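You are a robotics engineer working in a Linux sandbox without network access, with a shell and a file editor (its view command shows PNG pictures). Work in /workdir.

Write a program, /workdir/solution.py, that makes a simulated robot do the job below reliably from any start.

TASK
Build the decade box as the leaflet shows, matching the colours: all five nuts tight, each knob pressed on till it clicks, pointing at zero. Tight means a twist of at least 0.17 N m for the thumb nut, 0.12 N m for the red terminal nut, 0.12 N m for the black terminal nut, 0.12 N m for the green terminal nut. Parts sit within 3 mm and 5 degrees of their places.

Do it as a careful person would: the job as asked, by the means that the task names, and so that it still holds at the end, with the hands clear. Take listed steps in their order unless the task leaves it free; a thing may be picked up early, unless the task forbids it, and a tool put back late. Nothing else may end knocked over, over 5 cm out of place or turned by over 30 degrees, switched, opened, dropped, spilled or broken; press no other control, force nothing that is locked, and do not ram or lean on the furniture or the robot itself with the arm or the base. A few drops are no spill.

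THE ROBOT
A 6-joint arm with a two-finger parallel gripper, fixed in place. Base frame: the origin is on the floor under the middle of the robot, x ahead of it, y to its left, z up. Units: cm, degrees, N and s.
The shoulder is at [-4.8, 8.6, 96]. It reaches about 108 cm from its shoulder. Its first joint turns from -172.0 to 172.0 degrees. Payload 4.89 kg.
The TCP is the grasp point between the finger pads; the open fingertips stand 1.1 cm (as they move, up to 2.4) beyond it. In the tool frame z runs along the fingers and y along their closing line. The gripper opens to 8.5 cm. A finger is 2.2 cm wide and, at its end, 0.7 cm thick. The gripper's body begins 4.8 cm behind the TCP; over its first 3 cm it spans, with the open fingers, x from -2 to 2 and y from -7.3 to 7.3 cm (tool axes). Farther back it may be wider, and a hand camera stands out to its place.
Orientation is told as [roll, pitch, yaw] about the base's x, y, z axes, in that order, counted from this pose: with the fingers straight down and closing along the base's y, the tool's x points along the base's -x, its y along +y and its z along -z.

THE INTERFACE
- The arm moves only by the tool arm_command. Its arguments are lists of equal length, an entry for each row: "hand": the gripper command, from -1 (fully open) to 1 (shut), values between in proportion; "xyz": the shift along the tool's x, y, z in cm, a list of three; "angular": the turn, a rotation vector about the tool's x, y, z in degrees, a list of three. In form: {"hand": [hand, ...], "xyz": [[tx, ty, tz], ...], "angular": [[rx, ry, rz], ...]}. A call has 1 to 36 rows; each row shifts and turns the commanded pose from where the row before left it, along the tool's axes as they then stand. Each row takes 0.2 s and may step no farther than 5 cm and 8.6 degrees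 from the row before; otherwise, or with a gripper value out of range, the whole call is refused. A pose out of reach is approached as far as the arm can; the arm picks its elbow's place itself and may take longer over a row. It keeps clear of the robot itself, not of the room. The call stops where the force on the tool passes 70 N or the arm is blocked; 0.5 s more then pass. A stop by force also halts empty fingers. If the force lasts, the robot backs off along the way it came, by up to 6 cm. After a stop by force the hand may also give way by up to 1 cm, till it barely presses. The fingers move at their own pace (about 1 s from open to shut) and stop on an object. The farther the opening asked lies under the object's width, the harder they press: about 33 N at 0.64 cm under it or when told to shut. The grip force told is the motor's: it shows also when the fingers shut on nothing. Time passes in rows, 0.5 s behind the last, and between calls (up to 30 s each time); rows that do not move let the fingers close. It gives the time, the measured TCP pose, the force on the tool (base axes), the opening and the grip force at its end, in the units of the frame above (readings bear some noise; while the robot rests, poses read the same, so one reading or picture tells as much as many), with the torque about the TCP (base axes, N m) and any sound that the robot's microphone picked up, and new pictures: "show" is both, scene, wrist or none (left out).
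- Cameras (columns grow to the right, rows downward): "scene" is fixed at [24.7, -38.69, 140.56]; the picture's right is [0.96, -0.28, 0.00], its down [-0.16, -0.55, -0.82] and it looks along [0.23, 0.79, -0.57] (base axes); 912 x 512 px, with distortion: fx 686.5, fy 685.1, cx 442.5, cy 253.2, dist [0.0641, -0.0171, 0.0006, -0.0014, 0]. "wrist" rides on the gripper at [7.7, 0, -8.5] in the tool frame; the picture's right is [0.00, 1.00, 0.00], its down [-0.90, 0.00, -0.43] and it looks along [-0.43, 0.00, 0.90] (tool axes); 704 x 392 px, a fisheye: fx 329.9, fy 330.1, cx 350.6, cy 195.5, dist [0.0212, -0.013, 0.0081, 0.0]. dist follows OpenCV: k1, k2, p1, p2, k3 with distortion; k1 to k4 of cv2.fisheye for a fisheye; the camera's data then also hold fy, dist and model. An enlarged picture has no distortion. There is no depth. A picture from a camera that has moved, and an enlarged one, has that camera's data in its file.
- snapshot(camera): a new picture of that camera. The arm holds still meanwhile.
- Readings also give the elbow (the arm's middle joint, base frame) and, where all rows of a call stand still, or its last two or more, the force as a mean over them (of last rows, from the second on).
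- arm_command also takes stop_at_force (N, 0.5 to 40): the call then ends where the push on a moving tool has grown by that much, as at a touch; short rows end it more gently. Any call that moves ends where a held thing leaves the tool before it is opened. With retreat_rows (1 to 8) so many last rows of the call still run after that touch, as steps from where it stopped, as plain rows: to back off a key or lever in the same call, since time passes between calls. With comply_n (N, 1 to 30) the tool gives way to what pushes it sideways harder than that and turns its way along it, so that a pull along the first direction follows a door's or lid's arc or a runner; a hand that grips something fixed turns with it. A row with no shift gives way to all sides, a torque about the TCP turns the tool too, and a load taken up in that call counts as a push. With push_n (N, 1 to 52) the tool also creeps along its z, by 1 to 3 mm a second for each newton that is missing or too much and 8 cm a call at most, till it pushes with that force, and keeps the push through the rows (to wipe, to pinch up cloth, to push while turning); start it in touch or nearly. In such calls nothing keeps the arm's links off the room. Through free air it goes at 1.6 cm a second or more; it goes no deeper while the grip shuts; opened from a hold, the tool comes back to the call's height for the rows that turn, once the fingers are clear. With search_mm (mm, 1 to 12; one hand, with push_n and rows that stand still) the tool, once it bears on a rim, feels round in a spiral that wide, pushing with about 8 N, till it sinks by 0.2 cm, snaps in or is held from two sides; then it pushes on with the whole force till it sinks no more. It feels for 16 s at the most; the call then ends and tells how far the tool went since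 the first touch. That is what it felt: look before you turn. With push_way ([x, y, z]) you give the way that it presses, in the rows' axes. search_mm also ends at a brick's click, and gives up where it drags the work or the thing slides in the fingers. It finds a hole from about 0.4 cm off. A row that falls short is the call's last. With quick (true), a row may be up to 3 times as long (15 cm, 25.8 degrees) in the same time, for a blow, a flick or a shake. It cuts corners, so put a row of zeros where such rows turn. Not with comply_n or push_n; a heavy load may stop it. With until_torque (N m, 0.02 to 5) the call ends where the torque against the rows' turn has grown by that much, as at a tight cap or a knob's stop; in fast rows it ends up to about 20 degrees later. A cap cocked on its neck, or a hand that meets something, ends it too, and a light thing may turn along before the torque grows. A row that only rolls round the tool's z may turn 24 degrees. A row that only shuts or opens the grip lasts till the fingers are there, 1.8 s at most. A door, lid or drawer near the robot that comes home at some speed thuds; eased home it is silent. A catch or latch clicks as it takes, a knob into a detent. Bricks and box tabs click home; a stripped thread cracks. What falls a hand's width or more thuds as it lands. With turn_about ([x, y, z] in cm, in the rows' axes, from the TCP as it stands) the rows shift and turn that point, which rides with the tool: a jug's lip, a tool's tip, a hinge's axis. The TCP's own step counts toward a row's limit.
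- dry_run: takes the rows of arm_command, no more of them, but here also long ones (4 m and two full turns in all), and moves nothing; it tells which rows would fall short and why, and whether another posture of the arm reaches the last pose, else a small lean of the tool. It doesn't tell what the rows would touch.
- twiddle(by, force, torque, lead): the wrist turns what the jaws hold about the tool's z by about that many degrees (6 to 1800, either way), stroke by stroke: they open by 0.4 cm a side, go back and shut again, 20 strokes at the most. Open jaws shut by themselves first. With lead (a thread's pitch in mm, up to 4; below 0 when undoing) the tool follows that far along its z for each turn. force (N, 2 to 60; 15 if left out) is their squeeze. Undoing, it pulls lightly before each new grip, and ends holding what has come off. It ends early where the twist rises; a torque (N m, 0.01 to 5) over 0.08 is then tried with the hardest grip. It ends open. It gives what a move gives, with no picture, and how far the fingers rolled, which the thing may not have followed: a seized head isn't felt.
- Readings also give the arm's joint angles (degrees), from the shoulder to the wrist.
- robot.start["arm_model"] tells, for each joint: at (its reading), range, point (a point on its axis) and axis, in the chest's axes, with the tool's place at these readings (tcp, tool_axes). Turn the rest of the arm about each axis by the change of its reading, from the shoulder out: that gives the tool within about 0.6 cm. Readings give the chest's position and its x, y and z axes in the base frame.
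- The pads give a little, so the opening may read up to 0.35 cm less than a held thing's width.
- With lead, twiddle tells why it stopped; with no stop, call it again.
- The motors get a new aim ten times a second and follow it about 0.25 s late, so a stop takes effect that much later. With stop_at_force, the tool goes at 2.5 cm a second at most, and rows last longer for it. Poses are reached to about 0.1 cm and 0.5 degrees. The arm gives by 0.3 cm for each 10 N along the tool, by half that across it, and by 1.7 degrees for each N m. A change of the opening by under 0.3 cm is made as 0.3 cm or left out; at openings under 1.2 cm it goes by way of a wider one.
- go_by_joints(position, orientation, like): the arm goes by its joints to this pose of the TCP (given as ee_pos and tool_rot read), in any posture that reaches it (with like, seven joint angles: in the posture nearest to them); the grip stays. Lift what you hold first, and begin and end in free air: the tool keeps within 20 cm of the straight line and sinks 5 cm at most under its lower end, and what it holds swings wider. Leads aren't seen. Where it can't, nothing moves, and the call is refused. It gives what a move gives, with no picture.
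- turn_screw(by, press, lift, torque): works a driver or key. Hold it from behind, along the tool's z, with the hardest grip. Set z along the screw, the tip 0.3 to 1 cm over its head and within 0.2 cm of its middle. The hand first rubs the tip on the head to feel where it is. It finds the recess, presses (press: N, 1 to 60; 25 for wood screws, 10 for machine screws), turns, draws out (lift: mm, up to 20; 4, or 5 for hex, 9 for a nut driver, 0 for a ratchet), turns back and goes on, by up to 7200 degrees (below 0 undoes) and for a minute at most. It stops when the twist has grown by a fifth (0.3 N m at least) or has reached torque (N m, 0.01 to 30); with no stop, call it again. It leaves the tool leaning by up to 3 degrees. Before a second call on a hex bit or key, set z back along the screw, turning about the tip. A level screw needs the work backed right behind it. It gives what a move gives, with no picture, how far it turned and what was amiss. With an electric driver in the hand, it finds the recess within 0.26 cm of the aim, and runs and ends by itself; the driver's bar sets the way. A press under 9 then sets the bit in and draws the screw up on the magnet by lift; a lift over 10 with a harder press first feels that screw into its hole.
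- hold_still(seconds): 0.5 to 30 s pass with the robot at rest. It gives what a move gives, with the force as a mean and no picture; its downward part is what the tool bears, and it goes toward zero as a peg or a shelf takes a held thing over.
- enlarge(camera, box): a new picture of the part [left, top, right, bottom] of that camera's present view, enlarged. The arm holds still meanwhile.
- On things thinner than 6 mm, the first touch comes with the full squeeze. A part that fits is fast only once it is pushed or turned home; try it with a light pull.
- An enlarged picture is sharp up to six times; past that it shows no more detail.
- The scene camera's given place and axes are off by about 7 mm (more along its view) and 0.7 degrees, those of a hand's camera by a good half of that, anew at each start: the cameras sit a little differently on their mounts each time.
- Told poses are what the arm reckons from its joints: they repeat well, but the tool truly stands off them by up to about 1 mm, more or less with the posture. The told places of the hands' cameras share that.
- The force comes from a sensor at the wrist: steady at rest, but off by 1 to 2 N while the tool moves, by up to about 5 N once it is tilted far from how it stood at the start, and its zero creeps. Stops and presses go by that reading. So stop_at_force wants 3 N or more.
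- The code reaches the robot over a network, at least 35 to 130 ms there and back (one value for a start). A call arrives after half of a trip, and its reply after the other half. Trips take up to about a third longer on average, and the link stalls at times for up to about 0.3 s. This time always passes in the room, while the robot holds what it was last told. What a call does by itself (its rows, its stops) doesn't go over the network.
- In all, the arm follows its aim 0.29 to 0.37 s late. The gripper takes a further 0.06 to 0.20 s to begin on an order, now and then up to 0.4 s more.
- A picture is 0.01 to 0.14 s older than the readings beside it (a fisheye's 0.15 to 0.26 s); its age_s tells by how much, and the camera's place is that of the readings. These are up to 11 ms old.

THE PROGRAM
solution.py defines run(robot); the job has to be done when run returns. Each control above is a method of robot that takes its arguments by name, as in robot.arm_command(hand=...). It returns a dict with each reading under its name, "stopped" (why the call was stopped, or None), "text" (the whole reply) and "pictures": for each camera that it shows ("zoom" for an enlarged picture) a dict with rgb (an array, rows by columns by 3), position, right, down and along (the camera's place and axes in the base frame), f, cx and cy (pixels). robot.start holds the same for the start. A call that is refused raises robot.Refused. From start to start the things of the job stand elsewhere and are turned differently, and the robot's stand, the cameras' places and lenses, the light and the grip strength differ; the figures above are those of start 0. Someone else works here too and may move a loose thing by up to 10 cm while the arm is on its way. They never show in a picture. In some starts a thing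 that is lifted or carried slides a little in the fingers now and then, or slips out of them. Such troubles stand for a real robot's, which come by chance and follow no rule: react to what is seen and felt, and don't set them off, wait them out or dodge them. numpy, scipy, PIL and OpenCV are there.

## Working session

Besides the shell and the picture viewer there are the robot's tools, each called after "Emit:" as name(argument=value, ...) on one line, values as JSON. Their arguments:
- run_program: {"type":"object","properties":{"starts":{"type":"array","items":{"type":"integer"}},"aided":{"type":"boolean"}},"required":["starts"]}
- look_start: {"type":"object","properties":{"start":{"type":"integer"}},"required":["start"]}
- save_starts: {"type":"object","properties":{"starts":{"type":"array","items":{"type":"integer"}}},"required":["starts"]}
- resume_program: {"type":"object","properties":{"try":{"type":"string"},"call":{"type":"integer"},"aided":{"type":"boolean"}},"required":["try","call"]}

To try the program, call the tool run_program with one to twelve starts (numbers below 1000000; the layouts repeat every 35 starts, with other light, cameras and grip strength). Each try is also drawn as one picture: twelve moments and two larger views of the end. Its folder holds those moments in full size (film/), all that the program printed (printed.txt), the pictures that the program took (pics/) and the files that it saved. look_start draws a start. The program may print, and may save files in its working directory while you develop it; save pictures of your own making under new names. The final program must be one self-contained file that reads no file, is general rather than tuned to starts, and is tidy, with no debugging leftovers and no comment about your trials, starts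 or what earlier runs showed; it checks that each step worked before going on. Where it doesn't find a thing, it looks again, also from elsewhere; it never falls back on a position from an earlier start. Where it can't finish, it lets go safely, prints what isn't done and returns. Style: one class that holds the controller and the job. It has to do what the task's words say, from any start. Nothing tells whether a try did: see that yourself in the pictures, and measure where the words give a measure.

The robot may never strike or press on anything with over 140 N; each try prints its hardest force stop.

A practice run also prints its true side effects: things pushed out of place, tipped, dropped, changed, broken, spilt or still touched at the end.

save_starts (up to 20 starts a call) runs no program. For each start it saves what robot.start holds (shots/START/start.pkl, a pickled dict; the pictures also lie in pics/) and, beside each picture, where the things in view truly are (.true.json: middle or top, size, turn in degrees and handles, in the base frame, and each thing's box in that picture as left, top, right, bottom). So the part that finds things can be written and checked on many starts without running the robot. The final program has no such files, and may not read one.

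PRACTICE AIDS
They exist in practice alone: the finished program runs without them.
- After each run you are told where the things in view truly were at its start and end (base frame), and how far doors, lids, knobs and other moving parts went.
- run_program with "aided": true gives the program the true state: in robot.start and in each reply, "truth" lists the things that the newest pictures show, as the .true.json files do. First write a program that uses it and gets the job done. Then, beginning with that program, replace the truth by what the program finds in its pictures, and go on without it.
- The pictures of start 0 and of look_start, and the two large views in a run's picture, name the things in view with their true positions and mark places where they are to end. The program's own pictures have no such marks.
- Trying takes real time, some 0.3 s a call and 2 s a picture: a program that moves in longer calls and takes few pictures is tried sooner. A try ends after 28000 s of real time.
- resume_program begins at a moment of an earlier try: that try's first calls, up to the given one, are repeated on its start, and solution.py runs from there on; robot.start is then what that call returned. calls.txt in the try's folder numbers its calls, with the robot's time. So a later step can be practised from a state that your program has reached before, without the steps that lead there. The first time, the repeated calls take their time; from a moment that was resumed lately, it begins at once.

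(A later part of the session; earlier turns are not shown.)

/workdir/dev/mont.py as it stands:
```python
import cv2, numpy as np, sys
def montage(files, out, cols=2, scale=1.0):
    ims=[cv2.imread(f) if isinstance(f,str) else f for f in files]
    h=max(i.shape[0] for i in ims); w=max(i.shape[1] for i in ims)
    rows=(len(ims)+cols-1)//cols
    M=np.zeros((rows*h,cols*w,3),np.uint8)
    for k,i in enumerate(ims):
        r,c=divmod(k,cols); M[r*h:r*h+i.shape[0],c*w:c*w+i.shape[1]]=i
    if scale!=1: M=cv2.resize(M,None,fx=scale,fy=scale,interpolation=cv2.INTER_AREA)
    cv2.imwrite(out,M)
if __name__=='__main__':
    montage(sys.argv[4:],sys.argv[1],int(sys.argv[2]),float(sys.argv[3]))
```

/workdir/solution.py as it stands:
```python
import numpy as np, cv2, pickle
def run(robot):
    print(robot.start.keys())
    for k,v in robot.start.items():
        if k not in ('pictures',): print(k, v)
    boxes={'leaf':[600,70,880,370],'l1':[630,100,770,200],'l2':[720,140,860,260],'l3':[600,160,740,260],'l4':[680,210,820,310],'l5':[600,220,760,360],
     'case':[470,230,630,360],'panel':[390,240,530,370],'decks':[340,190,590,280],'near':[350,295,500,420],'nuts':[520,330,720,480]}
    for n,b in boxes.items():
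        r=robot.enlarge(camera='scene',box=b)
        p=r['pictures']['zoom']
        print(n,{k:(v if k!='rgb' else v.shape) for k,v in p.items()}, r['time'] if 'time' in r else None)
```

View /workdir/view/m1.png

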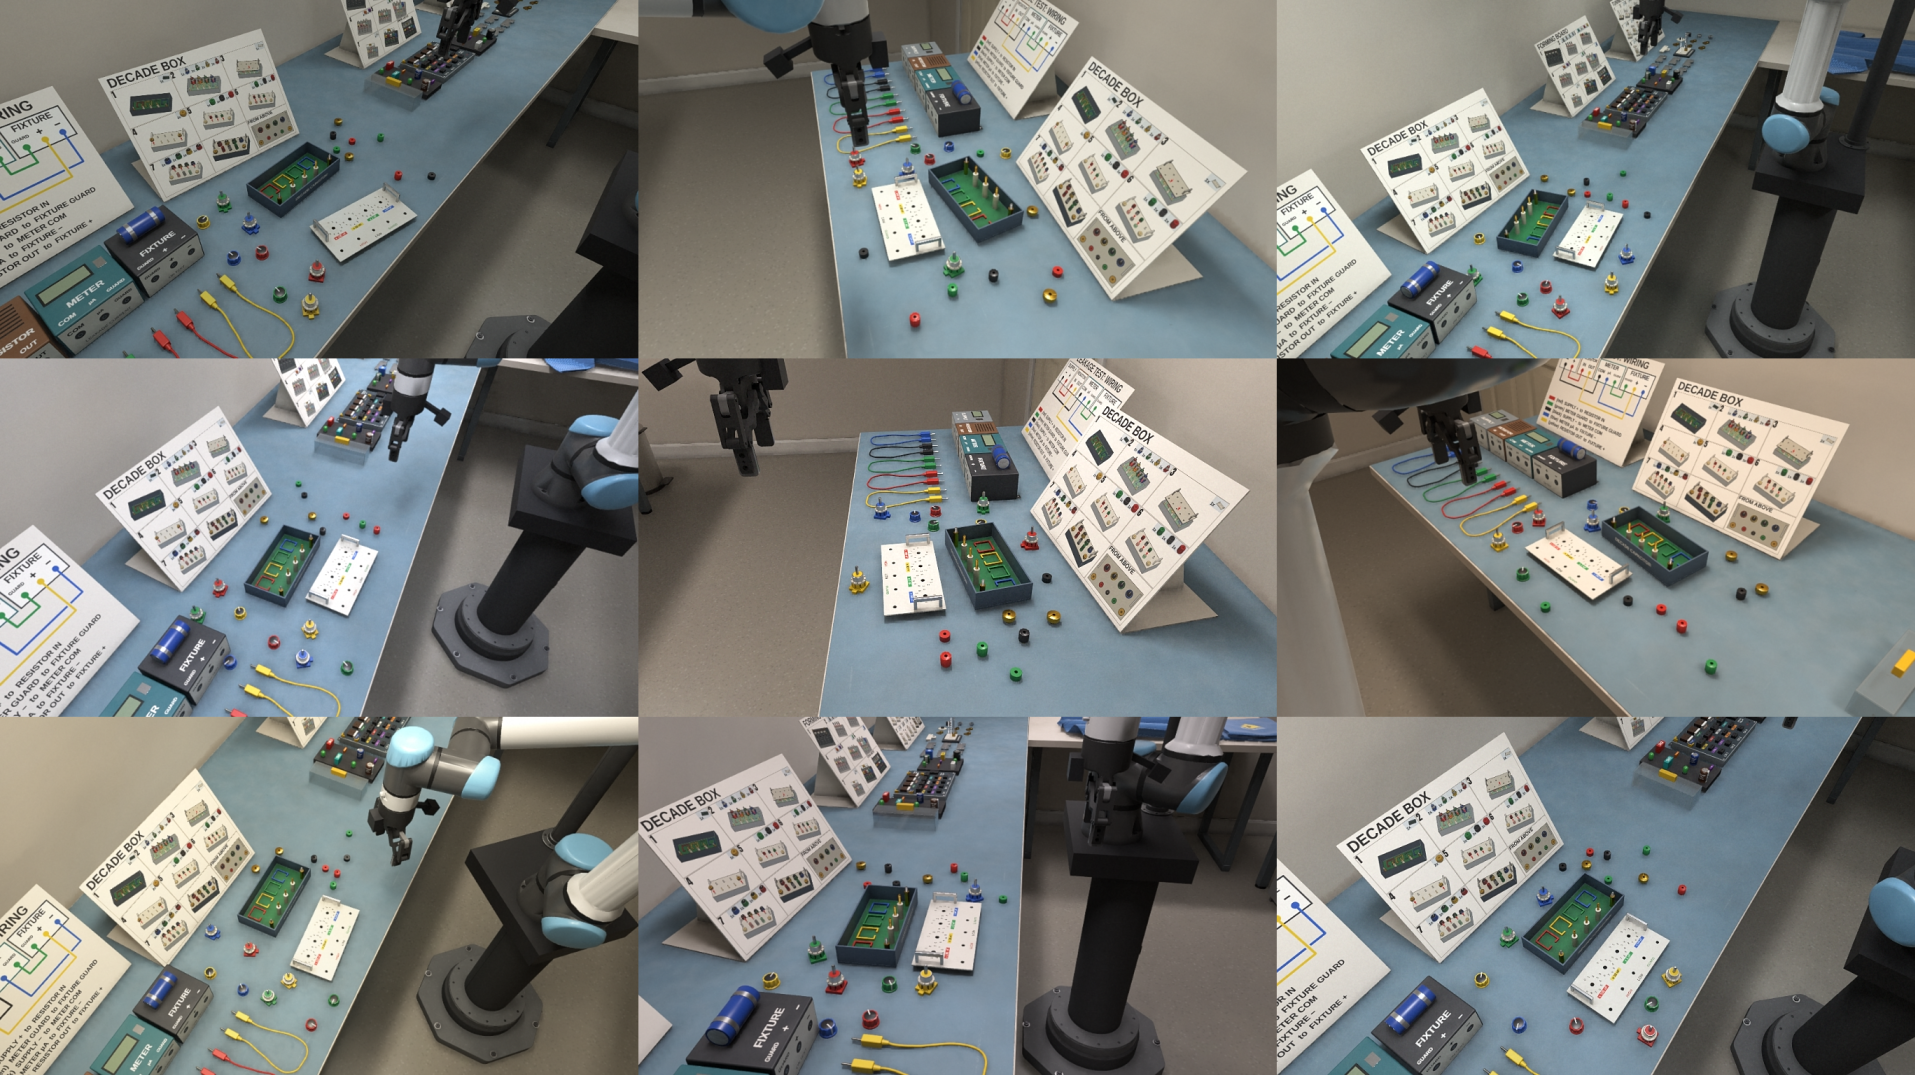

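```bash
cd /workdir; cat > dev/base.py <<'EOF'
import numpy as np, cv2, pickle, time
from scipy.spatial.transform import Rotation as Rot
R0=np.diag([-1.,1,-1])
def rotm(rpy): return Rot.from_euler('xyz',rpy,degrees=True).as_matrix()@R0
class B:
    def __init__(s,robot):
        s.r=robot; s.last=robot.start; s.hand=-1.; s.log=[]
        s.sync()
    def sync(s):
        s.p=np.array(s.last['ee_pos'],float); s.R=rotm(s.last['tool_rot'])
    def rep(s,tag=''):
        l=s.last
        print(tag,'t',l.get('time'),'pos',l['ee_pos'],'rot',l['tool_rot'],'F',l['ft_force'],'T',l['torque'],'w',l['gripper_width'],'g',l['grip_force'],'stop',l['stopped'],'J',l['joint angles'])
    def move(s,p=None,rpy=None,hand=None,step=4.,astep=8.,still=0,show=None,**kw):
        p=s.p if p is None else np.array(p,float); R=s.R if rpy is None else rotm(rpy)
        if hand is not None: s.hand=hand
        rv=Rot.from_matrix(s.R.T@R).as_rotvec(degrees=True)
        n=max(1,int(np.ceil(max(np.linalg.norm(p-s.p)/step,np.linalg.norm(rv)/astep))))
        xyz=[];ang=[];Rc=s.R.copy()
        for i in range(n):
            xyz.append((Rc.T@(p-s.p)/n).tolist()); ang.append((rv/n).tolist()); Rc=Rc@Rot.from_rotvec(rv/n,degrees=True).as_matrix()
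        xyz+=[[0,0,0]]*still; ang+=[[0,0,0]]*still
        for i in range(0,len(xyz),36):
            k=dict(kw)
            if show and i+36>=len(xyz): k['show']=show
            s.last=s.r.arm_command(hand=[s.hand]*len(xyz[i:i+36]),xyz=xyz[i:i+36],angular=ang[i:i+36],**k)
            if s.last['stopped']: break
        s.p=p;s.R=R
        if s.last['stopped']: s.sync()
        return s.last
    def width(s,w,n=1): return s.move(hand=float(np.clip(1-2*w/8.5,-1,1)),still=n-1)
    def snap(s,tag,cam='wrist'):
        r=s.r.snapshot(camera=cam); s.log.append((tag,r['pictures'][cam],{k:v for k,v in s.last.items() if k!='pictures'},r.get('truth'))); return r['pictures'][cam]
    def zoom(s,tag,box,cam='wrist'):
        r=s.r.enlarge(camera=cam,box=[int(b) for b in box]); s.log.append((tag,r['pictures']['zoom'],{k:v for k,v in s.last.items() if k!='pictures'},r.get('truth'))); return r['pictures']['zoom']
    def save(s,name='log.pkl'): pickle.dump(s.log,open(name,'wb'))
EOF
cat > dev/e1.py <<'EOF'
def run(robot):
    b=B(robot)
    t0=time.time()
    b.move([60,40,102],[0,0,0],still=2); b.rep('a'); print(b.last['text'])
    b.snap('over')
    b.move([64.7,39.6,90],still=2); b.rep('b')
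    p=b.snap('case'); print({k:v for k,v in p.items() if k!='rgb'})
    p=b.zoom('casez',[140,60,560,300]); print({k:v for k,v in p.items() if k!='rgb'})
    b.zoom('casez2',[200,120,360,250])
    b.move([50.2,40.1,90],still=2); b.rep('c')
    b.snap('panel')
    b.zoom('panelz',[140,60,560,300])
    b.move([37.7,38.9,84],still=2); b.rep('d')
    b.snap('deck')
    b.zoom('deckz',[280,140,420,240])
    b.move([37.7,38.9,90])
    b.move([53.9,64.1,90],still=2)
    b.move([53.9,64.1,81],still=2); b.rep('e')
    b.snap('knob')
    b.zoom('knobz',[290,160,410,240])
    b.move([53.9,64.1,90])
    b.move([65.3,21.5,90],still=2)
    b.move([65.3,21.5,81],still=2); b.rep('e')
    b.snap('nut')
    b.zoom('nutz',[290,160,410,240])
    b.width(0);b.rep('shut')
    b.snap('shut')
    b.width(2.5);b.rep('2.5')
    b.snap('w2.5')
    b.save()
    print(time.time()-t0)
EOF
cat dev/base.py dev/e1.py > solution.py
```

```text
(no output)
```

Emit:
run_program(starts=[0], aided=true)

```text
start 0: the program ran to its end; ended at 24 s after 26 calls; force stops 0; side effects: none; picture: runs/003_start0/film.png
truly, at the start (base frame, cm): steel case middle [64.7, 39.6, 77.3], turned -90.0 degrees; red switch deck middle [64.6, 60.1, 76.7], turned -29.0 degrees; yellow switch deck middle [37.7, 38.9, 76.7], turned -62.0 degrees; green switch deck middle [45.7, 57.9, 76.7], turned 26.0 degrees; blue switch deck middle [71.8, 55.7, 76.7], turned 153.0 degrees; dial panel middle [50.2, 40.1, 76.8], turned -92.0 degrees; red terminal collar middle [38.1, 23.6, 74.6], turned -117.0 degrees; black terminal collar middle [48.2, 25.9, 74.6], turned 51.0 degrees; green terminal collar middle [37.5, 30.9, 74.6], turned 41.0 degrees; thumb nut middle [75.9, 23.5, 74.8], turned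 126.0 degrees; thumb nut middle [75.6, 15.3, 74.8], turned -77.0 degrees; red terminal nut middle [65.3, 21.5, 75.0], turned -167.0 degrees; black terminal nut middle [66.7, 6.0, 75.0], turned -116.0 degrees; green terminal nut middle [54.0, 16.0, 75.0], turned 54.0 degrees; red pointer knob middle [53.9, 64.1, 74.9], turned 125.0 degrees; yellow pointer knob middle [81.4, 66.2, 74.9], turned -65.0 degrees
truly, at the end (base frame, cm): steel case middle [64.7, 39.6, 77.3], turned -90.0 degrees; red switch deck middle [64.6, 60.1, 76.7], turned -29.0 degrees; yellow switch deck middle [37.7, 38.9, 76.7], turned -62.0 degrees; green switch deck middle [45.7, 57.9, 76.7], turned 26.0 degrees; blue switch deck middle [71.8, 55.7, 76.7], turned 153.0 degrees; dial panel middle [50.2, 40.1, 76.8], turned -92.0 degrees; red terminal collar middle [38.1, 23.6, 74.6], turned -117.0 degrees; black terminal collar middle [48.2, 25.9, 74.6], turned 51.0 degrees; green terminal collar middle [37.5, 30.9, 74.6], turned 41.0 degrees; thumb nut middle [75.9, 23.5, 74.8], turned 126.0 degrees; thumb nut middle [75.6, 15.3, 74.8], turned -77.0 degrees; red terminal nut middle [65.3, 21.5, 75.0], turned -167.0 degrees; black terminal nut middle [66.7, 6.0, 75.0], turned -116.0 degrees; green terminal nut middle [54.0, 16.0, 75.0], turned 54.0 degrees; red pointer knob middle [53.9, 64.1, 74.9], turned 125.0 degrees; yellow pointer knob middle [81.4, 66.2, 74.9], turned -65.0 degrees
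a t 3.0 pos [60.0, 39.97, 102.02] rot [0.0, 0.0, 0.0] F [-0.5, -0.1, 0.0] T [0.0, -0.1, -0.02] w 8.5 g 0.2 stop None J [25.0, 24.4, 0.0, 78.1, 102.5, 90.0, 25.0]
time: 3.0
ee_pos: [60.0, 39.97, 102.02]
tool_rot: [0.0, 0.0, 0.0]
ft_force: [-0.5, -0.1, 0.0]
mean force: [0.35, -0.17, 0.17]
torque: [0.0, -0.1, -0.02]
gripper_width: 8.5
grip_force: 0.2
joint angles: [25.0, 24.4, 0.0, 78.1, 102.5, 90.0, 25.0]
elbow: [21.6, 8.1, 134.69]
joints allow a turn about the tool's z of: [150.0, -200.0]
chest position: [-0.0, 0.0, 96.01]
chest axes: [[1.0, 0.0, 0.0], [0.0, 1.0, 0.0], [0.0, 0.0, 1.0]]
b t 5.0 pos [64.75, 39.65, 90.02] rot [0.0, 0.0, 0.0] F [0.2, -0.5, 0.2] T [0.06, -0.02, 0.0] w 8.5 g 0.0 stop None J [23.1, 34.6, 0.0, 80.7, 115.4, 90.0, 23.1]
{'position': array([57.05, 39.64, 98.48]), 'right': array([-1.e-03,  1.e+00, -8.e-04]), 'down': array([0.9023, 0.0013, 0.431 ]), 'along': array([ 4.310e-01, -3.000e-04, -9.023e-01]), 'f': 329.9, 'cx': 350.6, 'cy': 195.5, 'fy': 330.1, 'dist': array([ 0.0212, -0.013 ,  0.0081,  0.    ]), 'model': 'fisheye', 'age_s': 0.218}
{'position': array([57.04, 39.64, 98.48]), 'right': array([-1.1e-03,  1.0e+00, -8.0e-04]), 'down': array([0.9023, 0.0013, 0.4311]), 'along': array([ 4.311e-01, -3.000e-04, -9.023e-01]), 'f': 449.2, 'cx': 353.3, 'cy': 380.2, 'age_s': 0.231}
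c t 7.1 pos [50.23, 40.04, 90.03] rot [0.0, -0.1, 0.0] F [-0.1, -0.1, 0.0] T [0.03, -0.03, 0.01] w 8.5 g 0.0 stop None J [29.2, 21.1, 0.0, 102.0, 123.2, 90.0, 29.2]
d t 9.1 pos [37.75, 38.85, 84.04] rot [0.0, -0.1, 0.1] F [0.1, 0.0, 0.3] T [0.0, -0.03, 0.0] w 8.5 g 0.1 stop None J [35.3, 15.8, 0.0, 121.1, 137.0, 90.0, 35.2]
e t 14.6 pos [53.88, 64.13, 81.06] rot [0.0, 0.0, 0.0] F [-0.3, -0.3, 0.1] T [0.07, -0.05, -0.04] w 8.5 g 0.0 stop None J [43.6, 52.0, 0.0, 63.5, 115.6, 90.0, 43.6]
e t 21.1 pos [65.32, 21.51, 81.01] rot [0.0, 0.0, 0.0] F [0.4, 0.0, 0.1] T [-0.01, 0.05, 0.01] w 8.5 g 0.0 stop None J [7.7, 32.5, 0.0, 100.2, 132.8, 90.0, 7.6]
shut t 23.1 pos [65.32, 21.51, 81.02] rot [0.0, -0.1, 0.0] F [0.2, 0.0, 0.1] T [-0.01, 0.02, 0.01] w 0.0 g 23.8 stop None J [7.7, 32.5, 0.0, 100.2, 132.8, 90.0, 7.6]
2.5 t 24.4 pos [65.32, 21.51, 81.02] rot [0.0, -0.1, 0.0] F [0.3, -0.2, 0.1] T [0.02, 0.04, 0.01] w 2.5 g 0.0 stop None J [7.7, 32.5, 0.0, 100.2, 132.8, 90.0, 7.6]
51.382975816726685
```

```bash
cd /workdir; cat runs/002*/printed.txt; ls runs/002*/ runs/002*/pics; cat runs/002*/calls.txt | cut -c1-200
```

```text
cat: 'runs/002*/printed.txt': No such file or directory
ls: cannot access 'runs/002*/': No such file or directory
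ls: cannot access 'runs/002*/pics': No such file or directory
cat: 'runs/002*/calls.txt': No such file or directory
```

```bash
cd /workdir; ls runs/003*/ runs/003*/pics; cat runs/003*/calls.txt | cut -c1-200 | head; python3 dev/mont.py view/m1.png 2 1 runs/003*/pics/00[1-8]*.png;  python3 dev/mont.py view/m2.png 2 1 runs/003*/pics/009*.png runs/003*/pics/01*.png
```

```text
runs/003_start0/:
calls.txt
film
film.png
log.pkl
pics
printed.txt
solution.py

runs/003_start0/pics:
000_scene.json
000_scene.png
000_wrist.json
000_wrist.png
002_wrist.json
002_wrist.png
004_wrist.json
004_wrist.png
006_zoom.json
006_zoom.png
007_zoom.json
007_zoom.png
009_wrist.json
009_wrist.png
010_zoom.json
010_zoom.png
012_wrist.json
012_wrist.png
013_zoom.json
013_zoom.png
018_wrist.json
018_wrist.png
019_zoom.json
019_zoom.png
025_wrist.json
025_wrist.png
026_zoom.json
026_zoom.png
028_wrist.json
028_wrist.png
030_wrist.json
030_wrist.png
1 3.0 s arm_command
2 3.1 s snapshot
3 5.0 s arm_command
4 5.0 s snapshot
5 5.1 s enlarge
6 5.2 s enlarge
7 7.1 s arm_command
8 7.1 s snapshot
9 7.2 s enlarge
10 9.1 s arm_command
```

View /workdir/view/m1.png

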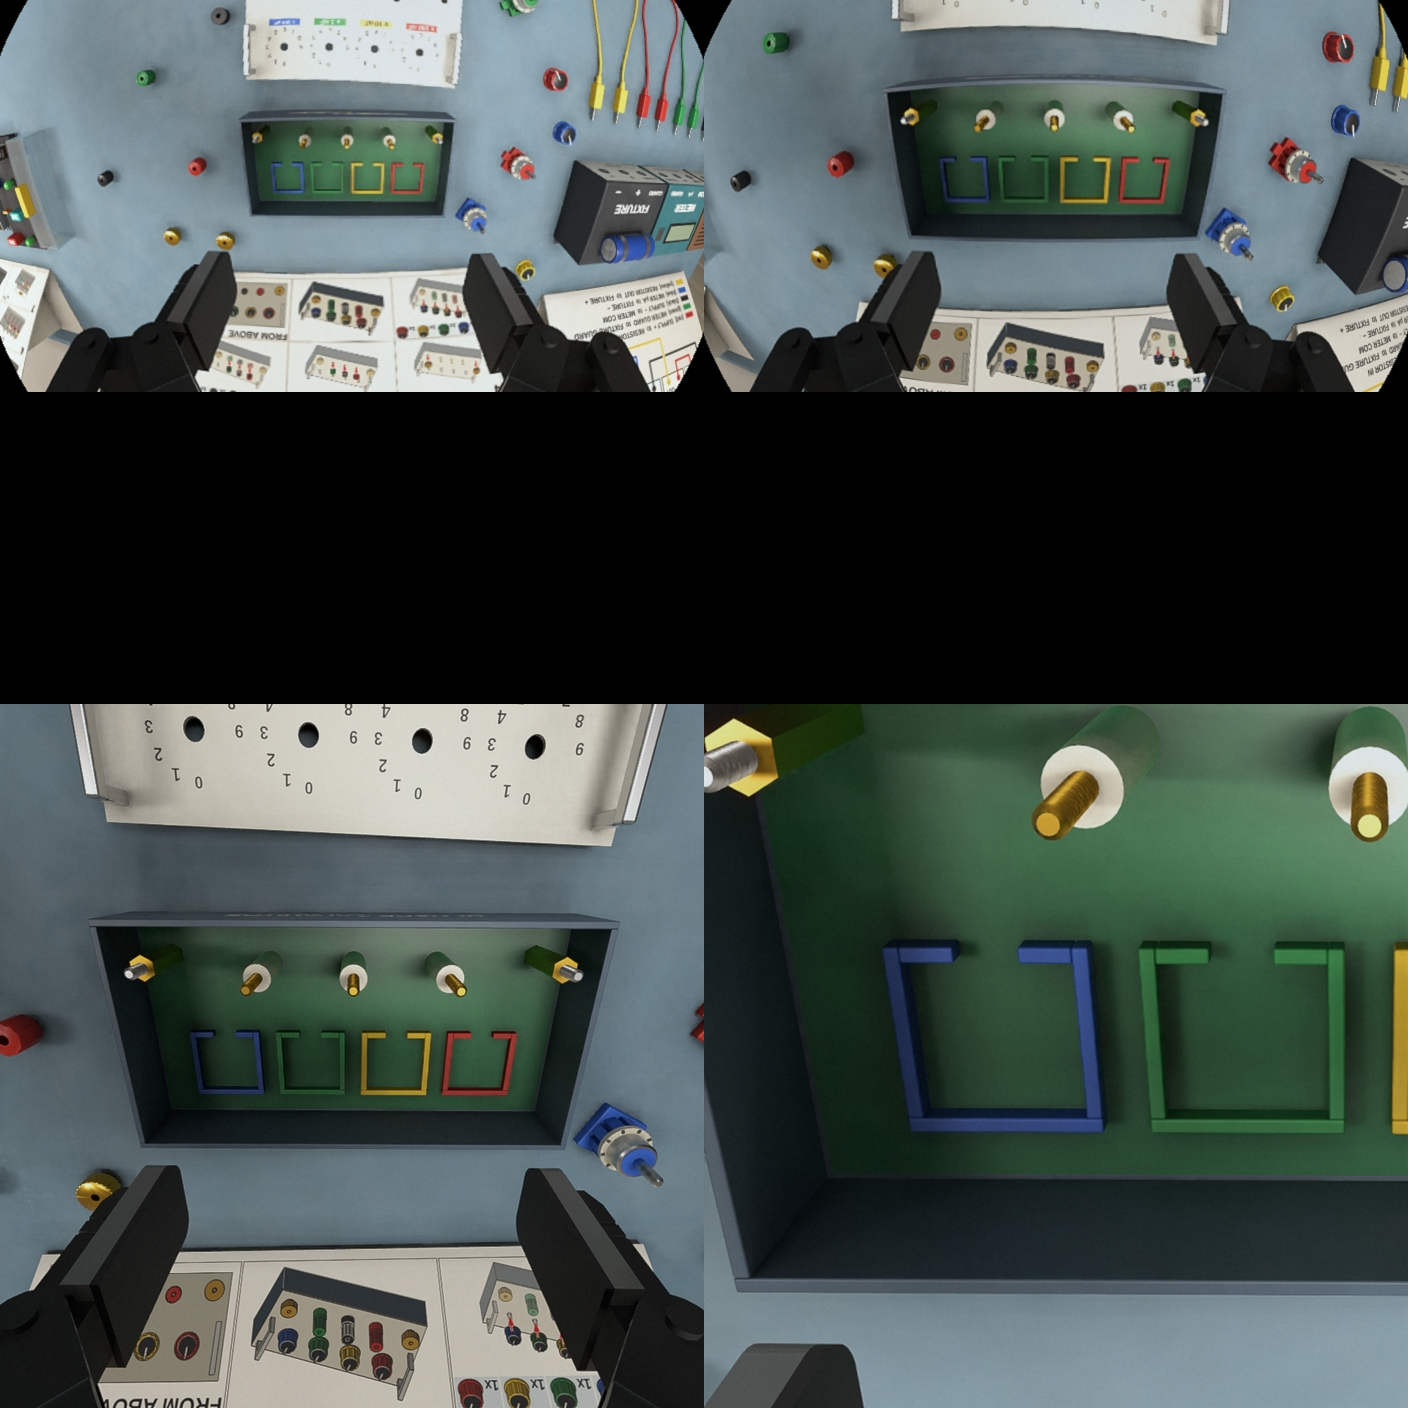

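View /workdir/view/m2.png

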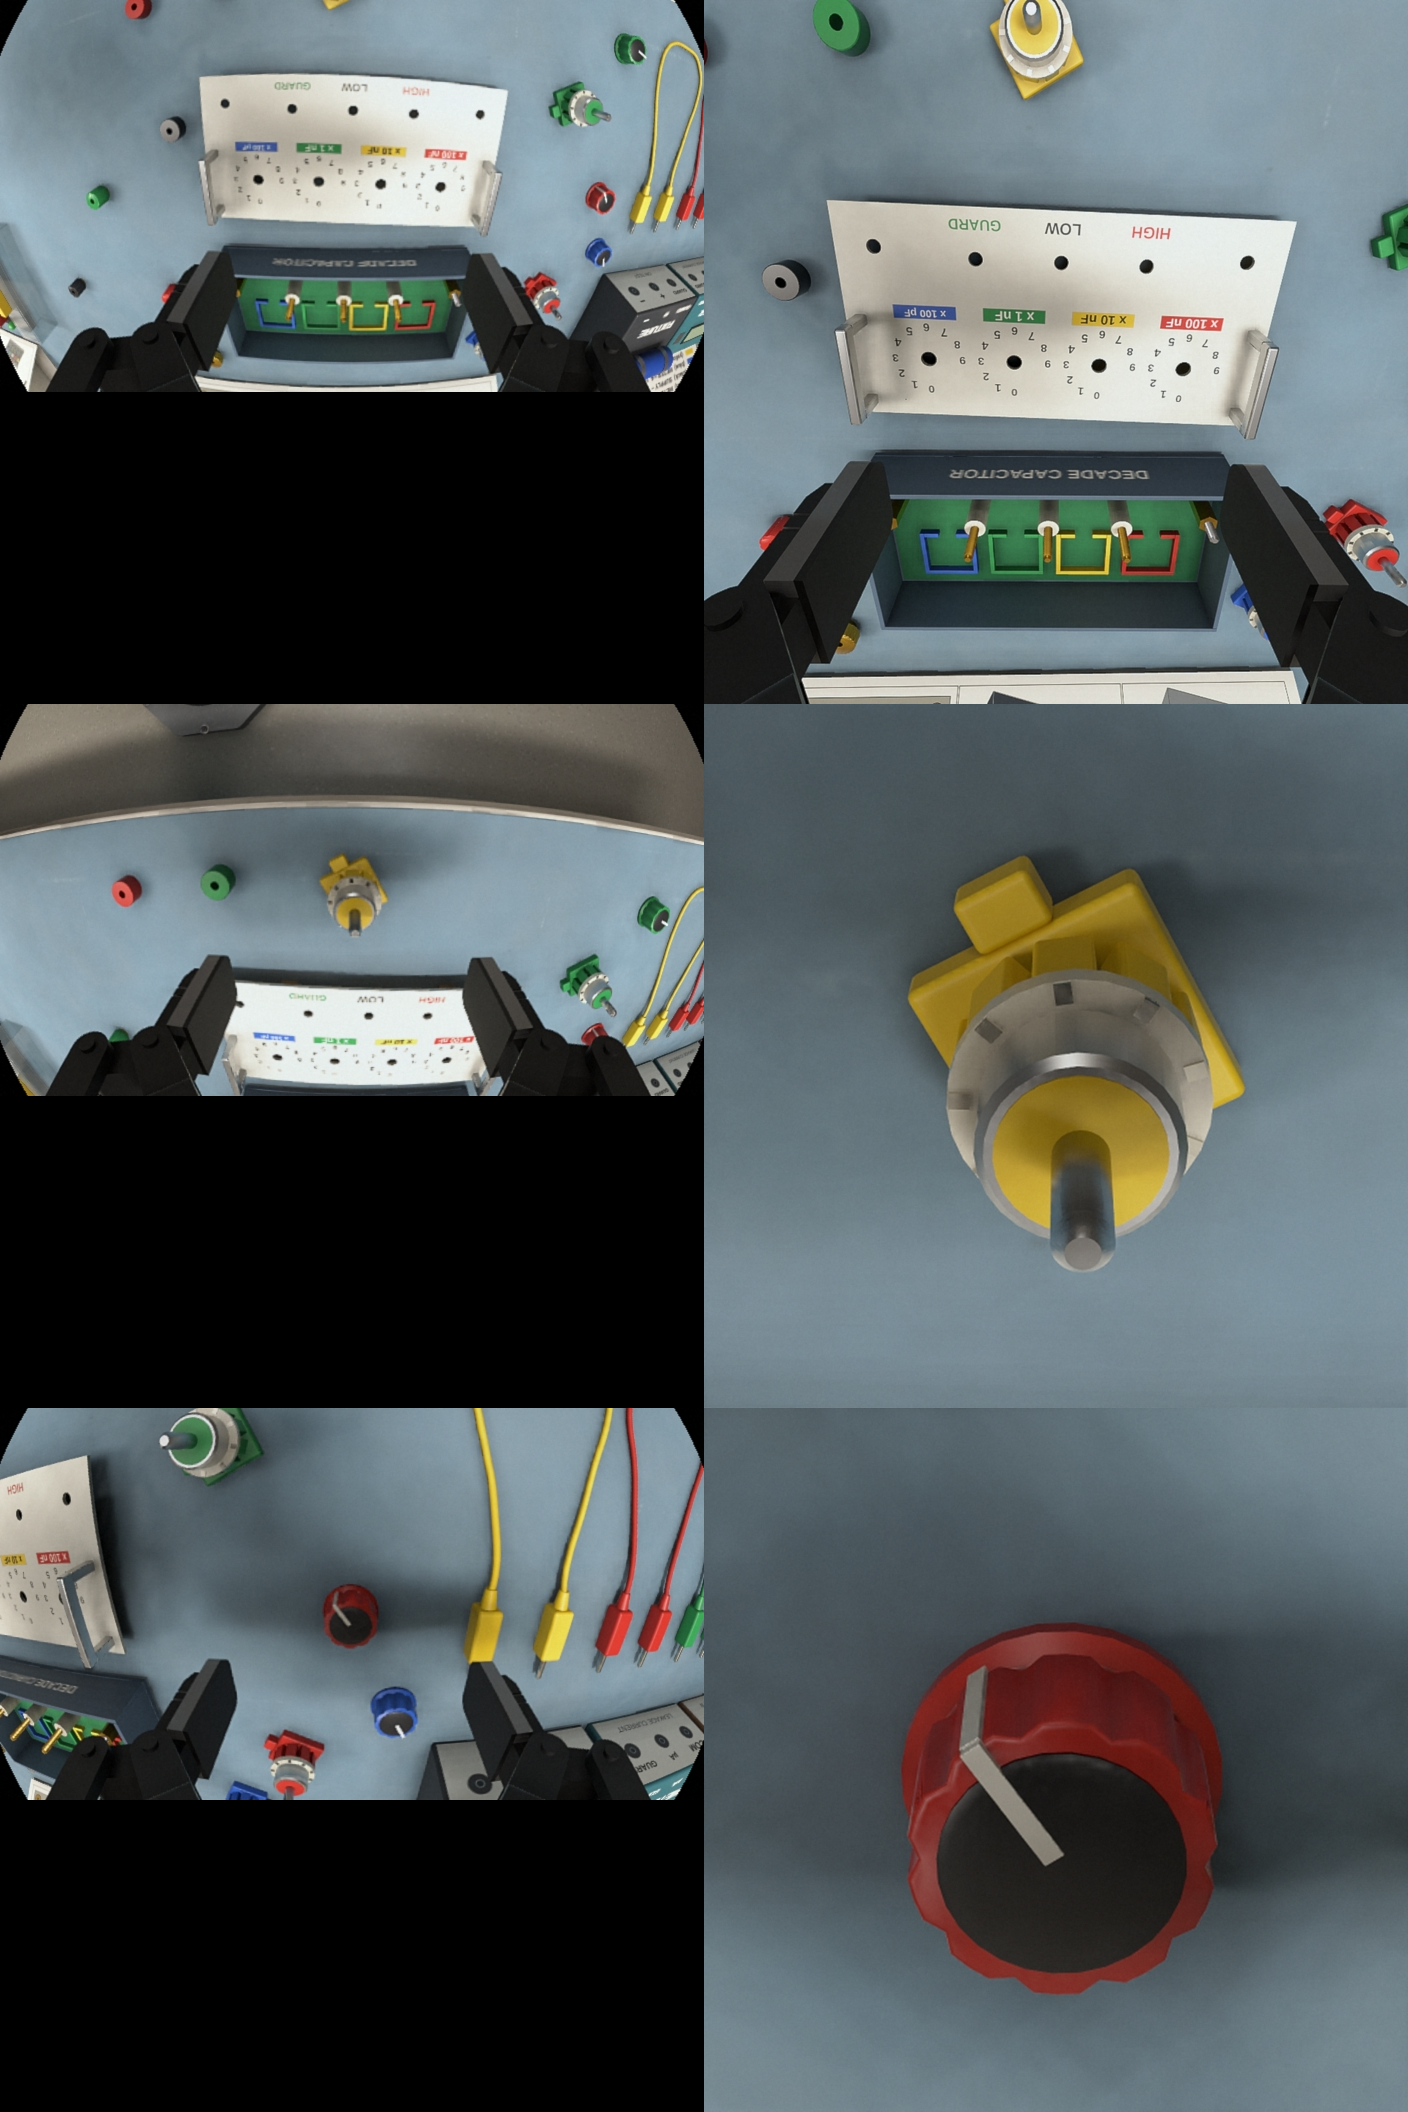

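```bash
cd /workdir; cat >> dev/base.py <<'EOF'
CP=np.array([7.7,0,-8.5]); CR=np.array([[0,1,0],[-0.9024,0,-0.431],[-0.431,0,0.9024]])
def fish(Pc,f=329.9,c=(350.6,195.5),k=(0.0212,-0.013,0.0081)):
    r=np.hypot(Pc[:,0],Pc[:,1]); th=np.arctan2(r,Pc[:,2]); td=th*(1+k[0]*th**2+k[1]*th**4+k[2]*th**6)
    return Pc[:,:2]*(f*td/np.maximum(r,1e-9))[:,None]+c
def zoom_at(b,tag,P,rad):
    P=np.array(P,float)
    pts=P+np.array([[x,y,0] for x in(-rad[0],0,rad[0]) for y in(-rad[1],0,rad[1])])
    uv=fish(((pts-b.p)@b.R-CP)@CR.T)
    lo=np.maximum(uv.min(0),0); hi=np.minimum(uv.max(0),[703,391])
    return b.zoom(tag,[lo[0],lo[1],hi[0],hi[1]])
def view(b,P,rpy,d,row=-8,**kw):
    R=rotm(rpy); a=np.radians(row)
    ray=CR.T@np.array([0,np.sin(a),np.cos(a)])
    p=np.array(P)-R@(CP+d*ray)
    return b.move(p,rpy,still=3,**kw)
EOF
cat > dev/e2.py <<'EOF'
def run(robot):
    b=B(robot)
    PN=[50.2,40.1,75.6]; CS=[64.7,39.6,77]
    b.move([50,40,102],[0,0,0],still=2)
    for rpy,d in [([0,0,0],32),([0,0,0],24),([0,0,-60],26),([0,0,-120],26),([0,0,60],26),([0,0,120],26),([0,0,180],26),([0,0,90],26),([0,0,0],26),([0,18,0],24),([0,-25,0],24),([25,0,0],24),([-25,0,0],24)]:
        view(b,PN,rpy,d); b.rep('panel'); zoom_at(b,'panel',PN,[6,11.5])
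    b.move([55,40,98],[0,0,0])
    for rpy,d in [([0,0,0],24),([0,18,0],24),([0,0,-70],26),([0,0,0],26),([0,0,70],26),([0,-20,0],26),([25,0,0],26),([-25,0,0],26)]:
        view(b,CS,rpy,d); b.rep('case'); zoom_at(b,'case',CS,[6,11.5])
        zoom_at(b,'seat',[66.7,37.6,75],[3,4.5])
    for nm,P in [('deck',[37.7,38.9,76.5]),('collar',[38.1,23.6,74.6]),('tnut',[54,16,75]),('thumb',[75.6,15.3,74.8]),('knob',[53.9,64.1,74.9])]:
        b.move([b.p[0],b.p[1],95],[0,0,0]); b.move([P[0],P[1],95])
        for rpy,d in [([0,18,0],19),([0,0,0],19),([0,-25,0],18),([0,0,60],19),([0,0,-60],19)]:
            if nm in('deck','collar') and rpy[1]<0: rpy=[25,0,90]
            view(b,P,rpy,d); b.rep(nm); zoom_at(b,nm,P,[2.6,2.6] if nm=='deck' else [1.8,1.8])
    b.move([b.p[0],b.p[1],95],[0,0,0]); b.move([50,40,92])
    for w in (8.5,6,4,2,0):
        b.width(w,3); b.rep('w'); b.zoom('fing',[200,180,500,391] if w>3 else [270,190,430,391])
    b.zoom('grip',[400,60,620,300],'scene')
    b.snap('scene','scene')
    b.save()
EOF
cat dev/base.py dev/e2.py > solution.py
```

```text
(no output)
```

Emit:
run_program(starts=[0], aided=true)

```text
start 0: the program ran to its end; ended at 169 s after 126 calls; force stops 0; side effects: none; picture: runs/004_start0/film.png
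truly, at the start (base frame, cm): steel case middle [64.7, 39.6, 77.3], turned -90.0 degrees; red switch deck middle [64.6, 60.1, 76.7], turned -29.0 degrees; yellow switch deck middle [37.7, 38.9, 76.7], turned -62.0 degrees; green switch deck middle [45.7, 57.9, 76.7], turned 26.0 degrees; blue switch deck middle [71.8, 55.7, 76.7], turned 153.0 degrees; dial panel middle [50.2, 40.1, 76.8], turned -92.0 degrees; red terminal collar middle [38.1, 23.6, 74.6], turned -117.0 degrees; black terminal collar middle [48.2, 25.9, 74.6], turned 51.0 degrees; green terminal collar middle [37.5, 30.9, 74.6], turned 41.0 degrees; thumb nut middle [75.9, 23.5, 74.8], turned 126.0 degrees; thumb nut middle [75.6, 15.3, 74.8], turned -77.0 degrees; red terminal nut middle [65.3, 21.5, 75.0], turned -167.0 degrees; black terminal nut middle [66.7, 6.0, 75.0], turned -116.0 degrees; green terminal nut middle [54.0, 16.0, 75.0], turned 54.0 degrees; red pointer knob middle [53.9, 64.1, 74.9], turned 125.0 degrees; yellow pointer knob middle [81.4, 66.2, 74.9], turned -65.0 degrees
truly, at the end (base frame, cm): steel case middle [64.7, 39.6, 77.3], turned -90.0 degrees; red switch deck middle [64.6, 60.1, 76.7], turned -29.0 degrees; yellow switch deck middle [37.6, 46.2, 76.7], turned -66.0 degrees; green switch deck middle [45.7, 57.9, 76.7], turned 26.0 degrees; blue switch deck middle [71.8, 55.7, 76.7], turned 153.0 degrees; dial panel middle [50.2, 40.1, 76.8], turned -92.0 degrees; red terminal collar middle [38.1, 23.6, 74.6], turned -117.0 degrees; black terminal collar middle [48.2, 25.9, 74.6], turned 51.0 degrees; green terminal collar middle [37.5, 30.9, 74.6], turned 41.0 degrees; thumb nut middle [75.9, 23.5, 74.8], turned 126.0 degrees; thumb nut middle [75.6,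 15.3, 74.8], turned -77.0 degrees; red terminal nut middle [65.3, 21.5, 75.0], turned -167.0 degrees; black terminal nut middle [66.7, 6.0, 75.0], turned -116.0 degrees; green terminal nut middle [54.0, 16.0, 75.0], turned 54.0 degrees; red pointer knob middle [53.9, 64.1, 74.9], turned 125.0 degrees; yellow pointer knob middle [81.4, 66.2, 74.9], turned -65.0 degrees
umb t 124.2 pos [80.47, 15.6, 83.51] rot [0.0, 17.9, 0.3] F [0.1, 0.3, 0.3] T [-0.06, -0.05, 0.03] w 8.5 g 0.0 stop None J [1.5, 55.4, 0.0, 50.1, 87.7, 89.6, 1.2]
thumb t 126.1 pos [77.67, 15.6, 84.59] rot [0.0, 0.0, 0.3] F [0.2, -0.5, 0.4] T [0.09, 0.0, 0.01] w 8.5 g 0.1 stop None J [1.8, 41.1, 0.0, 78.3, 119.4, 90.0, 1.5]
thumb t 128.3 pos [74.05, 15.58, 83.79] rot [0.0, -24.7, 0.3] F [0.7, -0.5, 0.1] T [0.08, 0.09, 0.03] w 8.5 g 0.1 stop None J [2.1, 34.0, 0.0, 105.2, 163.9, 90.7, 1.6]
thumb t 131.4 pos [76.63, 17.27, 84.6] rot [0.1, -0.2, 60.3] F [0.0, -0.9, 0.4] T [0.11, -0.03, 0.0] w 8.5 g 0.1 stop None J [3.0, 40.3, 0.0, 79.8, 120.1, 89.8, -57.3]
thumb t 135.7 pos [76.66, 13.88, 84.56] rot [0.1, 0.0, -59.7] F [-0.2, -0.1, 0.3] T [0.02, -0.04, 0.01] w 8.5 g 0.0 stop None J [0.4, 39.5, 0.0, 81.2, 120.8, 90.0, 60.1]
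knob t 145.2 pos [58.67, 64.44, 83.6] rot [0.0, 17.9, 0.2] F [-0.2, -0.2, -0.2] T [0.0, -0.04, -0.01] w 8.5 g 0.0 stop None J [38.3, 65.0, 0.0, 32.2, 82.9, 79.1, 36.7]
knob t 147.1 pos [55.77, 64.35, 84.68] rot [0.0, -0.1, 0.2] F [0.2, -0.5, 0.0] T [0.07, 0.03, -0.01] w 8.5 g 0.1 stop None J [42.8, 51.8, 0.0, 58.3, 110.1, 90.1, 42.6]
knob t 149.3 pos [52.19, 64.41, 83.89] rot [0.0, -25.2, 0.3] F [0.6, -0.4, 0.2] T [0.07, 0.1, 0.01] w 8.5 g 0.1 stop None J [50.4, 46.4, 0.0, 78.6, 141.7, 109.1, 47.3]
knob t 152.4 pos [54.8, 66.17, 84.67] rot [-0.1, 0.1, 60.1] F [0.2, -0.4, 0.3] T [0.06, 0.0, 0.02] w 8.5 g 0.1 stop None J [44.3, 53.2, 0.0, 55.6, 108.7, 90.1, -15.9]
knob t 156.7 pos [54.78, 62.69, 84.7] rot [0.0, 0.2, -59.9] F [0.1, -0.4, -0.1] T [0.07, -0.01, 0.0] w 8.5 g 0.2 stop None J [42.3, 48.9, 0.0, 63.6, 112.6, 89.8, 102.2]
w t 162.1 pos [49.98, 40.32, 92.18] rot [0.1, -0.1, 0.4] F [0.2, 0.0, 0.4] T [-0.02, 0.01, 0.01] w 8.5 g 0.0 stop None J [29.5, 19.5, 0.0, 100.6, 120.2, 90.0, 29.2]
w t 163.8 pos [49.98, 40.32, 92.18] rot [0.1, -0.1, 0.4] F [0.3, 0.2, 0.4] T [-0.06, 0.02, 0.01] w 6.04 g 0.0 stop None J [29.5, 19.5, 0.0, 100.6, 120.2, 90.0, 29.2]
w t 165.6 pos [49.98, 40.33, 92.18] rot [0.1, -0.1, 0.4] F [0.4, 0.1, 0.4] T [-0.03, 0.03, 0.01] w 4.06 g 0.2 stop None J [29.5, 19.5, 0.0, 100.6, 120.2, 90.0, 29.2]
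w t 167.3 pos [49.98, 40.32, 92.18] rot [0.1, -0.1, 0.4] F [0.2, 0.2, 0.6] T [-0.05, 0.02, 0.02] w 2.03 g 0.1 stop None J [29.5, 19.5, 0.0, 100.6, 120.2, 90.0, 29.2]
w t 169.0 pos [49.98, 40.33, 92.18] rot [0.1, -0.1, 0.4] F [0.2, -0.2, 0.4] T [0.0, 0.01, 0.02] w 0.0 g 24.4 stop None J [29.5, 19.5, 0.0, 100.6, 120.2, 90.0, 29.2]
```

```bash
cd /workdir; python3 - <<'EOF'
import pickle,sys,cv2
sys.path.insert(0,'dev')
from mont import montage
L=pickle.load(open('runs/004_start0/log.pkl','rb'))
for i,(t,p,l,tr) in enumerate(L):
    y=[x['centre'] for x in (tr or []) if x['name']=='yellow switch deck']
    print(i,t,p['f'],l['time'],y)
ims=[p['rgb'][...,::-1] for t,p,l,tr in L]
montage(ims[29:54],'view/m1.png',5,0.42)
montage(ims[54:],'view/m2.png',4,0.5)
EOF
```

```text
0 panel 885.3 4.1 [[37.7, 38.9, 76.7]]
1 panel 643.4 6.0 [[37.7, 38.9, 76.7]]
2 panel 712.4 9.0 [[37.7, 38.9, 76.7]]
3 panel 711.1 11.9 [[37.7, 38.9, 76.7]]
4 panel 711.1 17.8 [[37.7, 38.9, 76.7]]
5 panel 712.4 20.8 [[37.7, 38.9, 76.7]]
6 panel 704.1 23.7 [[37.7, 38.9, 76.7]]
7 panel 775.1 27.4 [[37.7, 38.9, 76.7]]
8 panel 704.1 31.1 [[37.7, 38.9, 76.7]]
9 panel 693.6 33.1 [[37.7, 38.9, 76.7]]
10 panel 579.6 35.6 [[37.7, 38.9, 76.7]]
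11 panel 677.5 37.9 [[37.7, 38.9, 76.7]]
12 panel 677.7 40.6 [[37.7, 38.9, 76.7]]
13 case 643.4 44.2 [[37.7, 38.9, 76.7]]
14 seat 1982.1 44.2 [[37.7, 38.9, 76.7]]
15 case 693.6 46.2 [[37.7, 38.9, 76.7]]
16 seat 2004.8 46.2 [[37.7, 38.9, 76.7]]
17 case 724.8 49.4 [[37.7, 38.9, 76.7]]
18 seat 2015.1 49.4 [[37.7, 38.9, 76.7]]
19 case 704.1 52.6 [[37.7, 38.9, 76.7]]
20 seat 2115.1 52.6 [[37.7, 38.9, 76.7]]
21 case 724.5 55.9 [[37.7, 38.9, 76.7]]
22 seat 1776.5 55.9 [[37.7, 38.9, 76.7]]
23 case 651.4 59.3 [[37.7, 38.9, 76.7]]
24 seat 2070.6 59.3 [[37.7, 38.9, 76.7]]
25 case 748.6 61.6 [[37.7, 38.9, 76.7]]
26 seat 2141.0 61.6 [[37.7, 38.9, 76.7]]
27 case 748.6 64.5 [[37.7, 38.9, 76.7]]
28 seat 2416.8 64.5 [[37.7, 38.9, 76.7]]
29 deck 2501.2 70.0 [[37.7, 38.9, 76.7]]
30 deck 2394.8 71.9 [[37.7, 38.9, 76.7]]
31 deck 2203.8 75.6 [[37.6, 46.2, 76.7]]
32 deck 1817.5 78.0 [[37.6, 46.2, 76.7]]
33 deck 1819.5 82.3 [[37.6, 46.2, 76.7]]
34 collar 2626.2 88.1 [[37.6, 46.2, 76.7]]
35 collar 2626.2 90.0 [[37.6, 46.2, 76.7]]
36 collar 2626.2 93.8 [[37.6, 46.2, 76.7]]
37 collar 2626.2 96.1 [[37.6, 46.2, 76.7]]
38 collar 2626.2 100.5 [[37.6, 46.2, 76.7]]
39 tnut 2626.2 106.5 [[37.6, 46.2, 76.7]]
40 tnut 2626.2 108.4 [[37.6, 46.2, 76.7]]
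41 tnut 2626.2 110.5 [[37.6, 46.2, 76.7]]
42 tnut 2626.2 113.7 [[37.6, 46.2, 76.7]]
43 tnut 2626.2 118.0 [[37.6, 46.2, 76.7]]
44 thumb 2626.2 124.2 [[37.6, 46.2, 76.7]]
45 thumb 2626.2 126.1 [[37.6, 46.2, 76.7]]
46 thumb 2626.2 128.3 [[37.6, 46.2, 76.7]]
47 thumb 2626.2 131.4 [[37.6, 46.2, 76.7]]
48 thumb 2626.2 135.7 [[37.6, 46.2, 76.7]]
49 knob 2626.2 145.2 [[37.6, 46.2, 76.7]]
50 knob 2626.2 147.1 [[37.6, 46.2, 76.7]]
51 knob 2626.2 149.3 [[37.6, 46.2, 76.7]]
52 knob 2626.2 152.4 [[37.6, 46.2, 76.7]]
53 knob 2626.2 156.7 [[37.6, 46.2, 76.7]]
54 fing 633.3 162.1 [[37.6, 46.2, 76.7]]
55 fing 633.3 163.8 [[37.6, 46.2, 76.7]]
56 fing 633.3 165.6 [[37.6, 46.2, 76.7]]
57 fing 1006.2 167.3 [[37.6, 46.2, 76.7]]
58 fing 1006.2 169.0 [[37.6, 46.2, 76.7]]
59 grip 1472.4 169.0 [[37.6, 46.2, 76.7]]
60 scene 686.5 169.0 [[37.6, 46.2, 76.7]]
```

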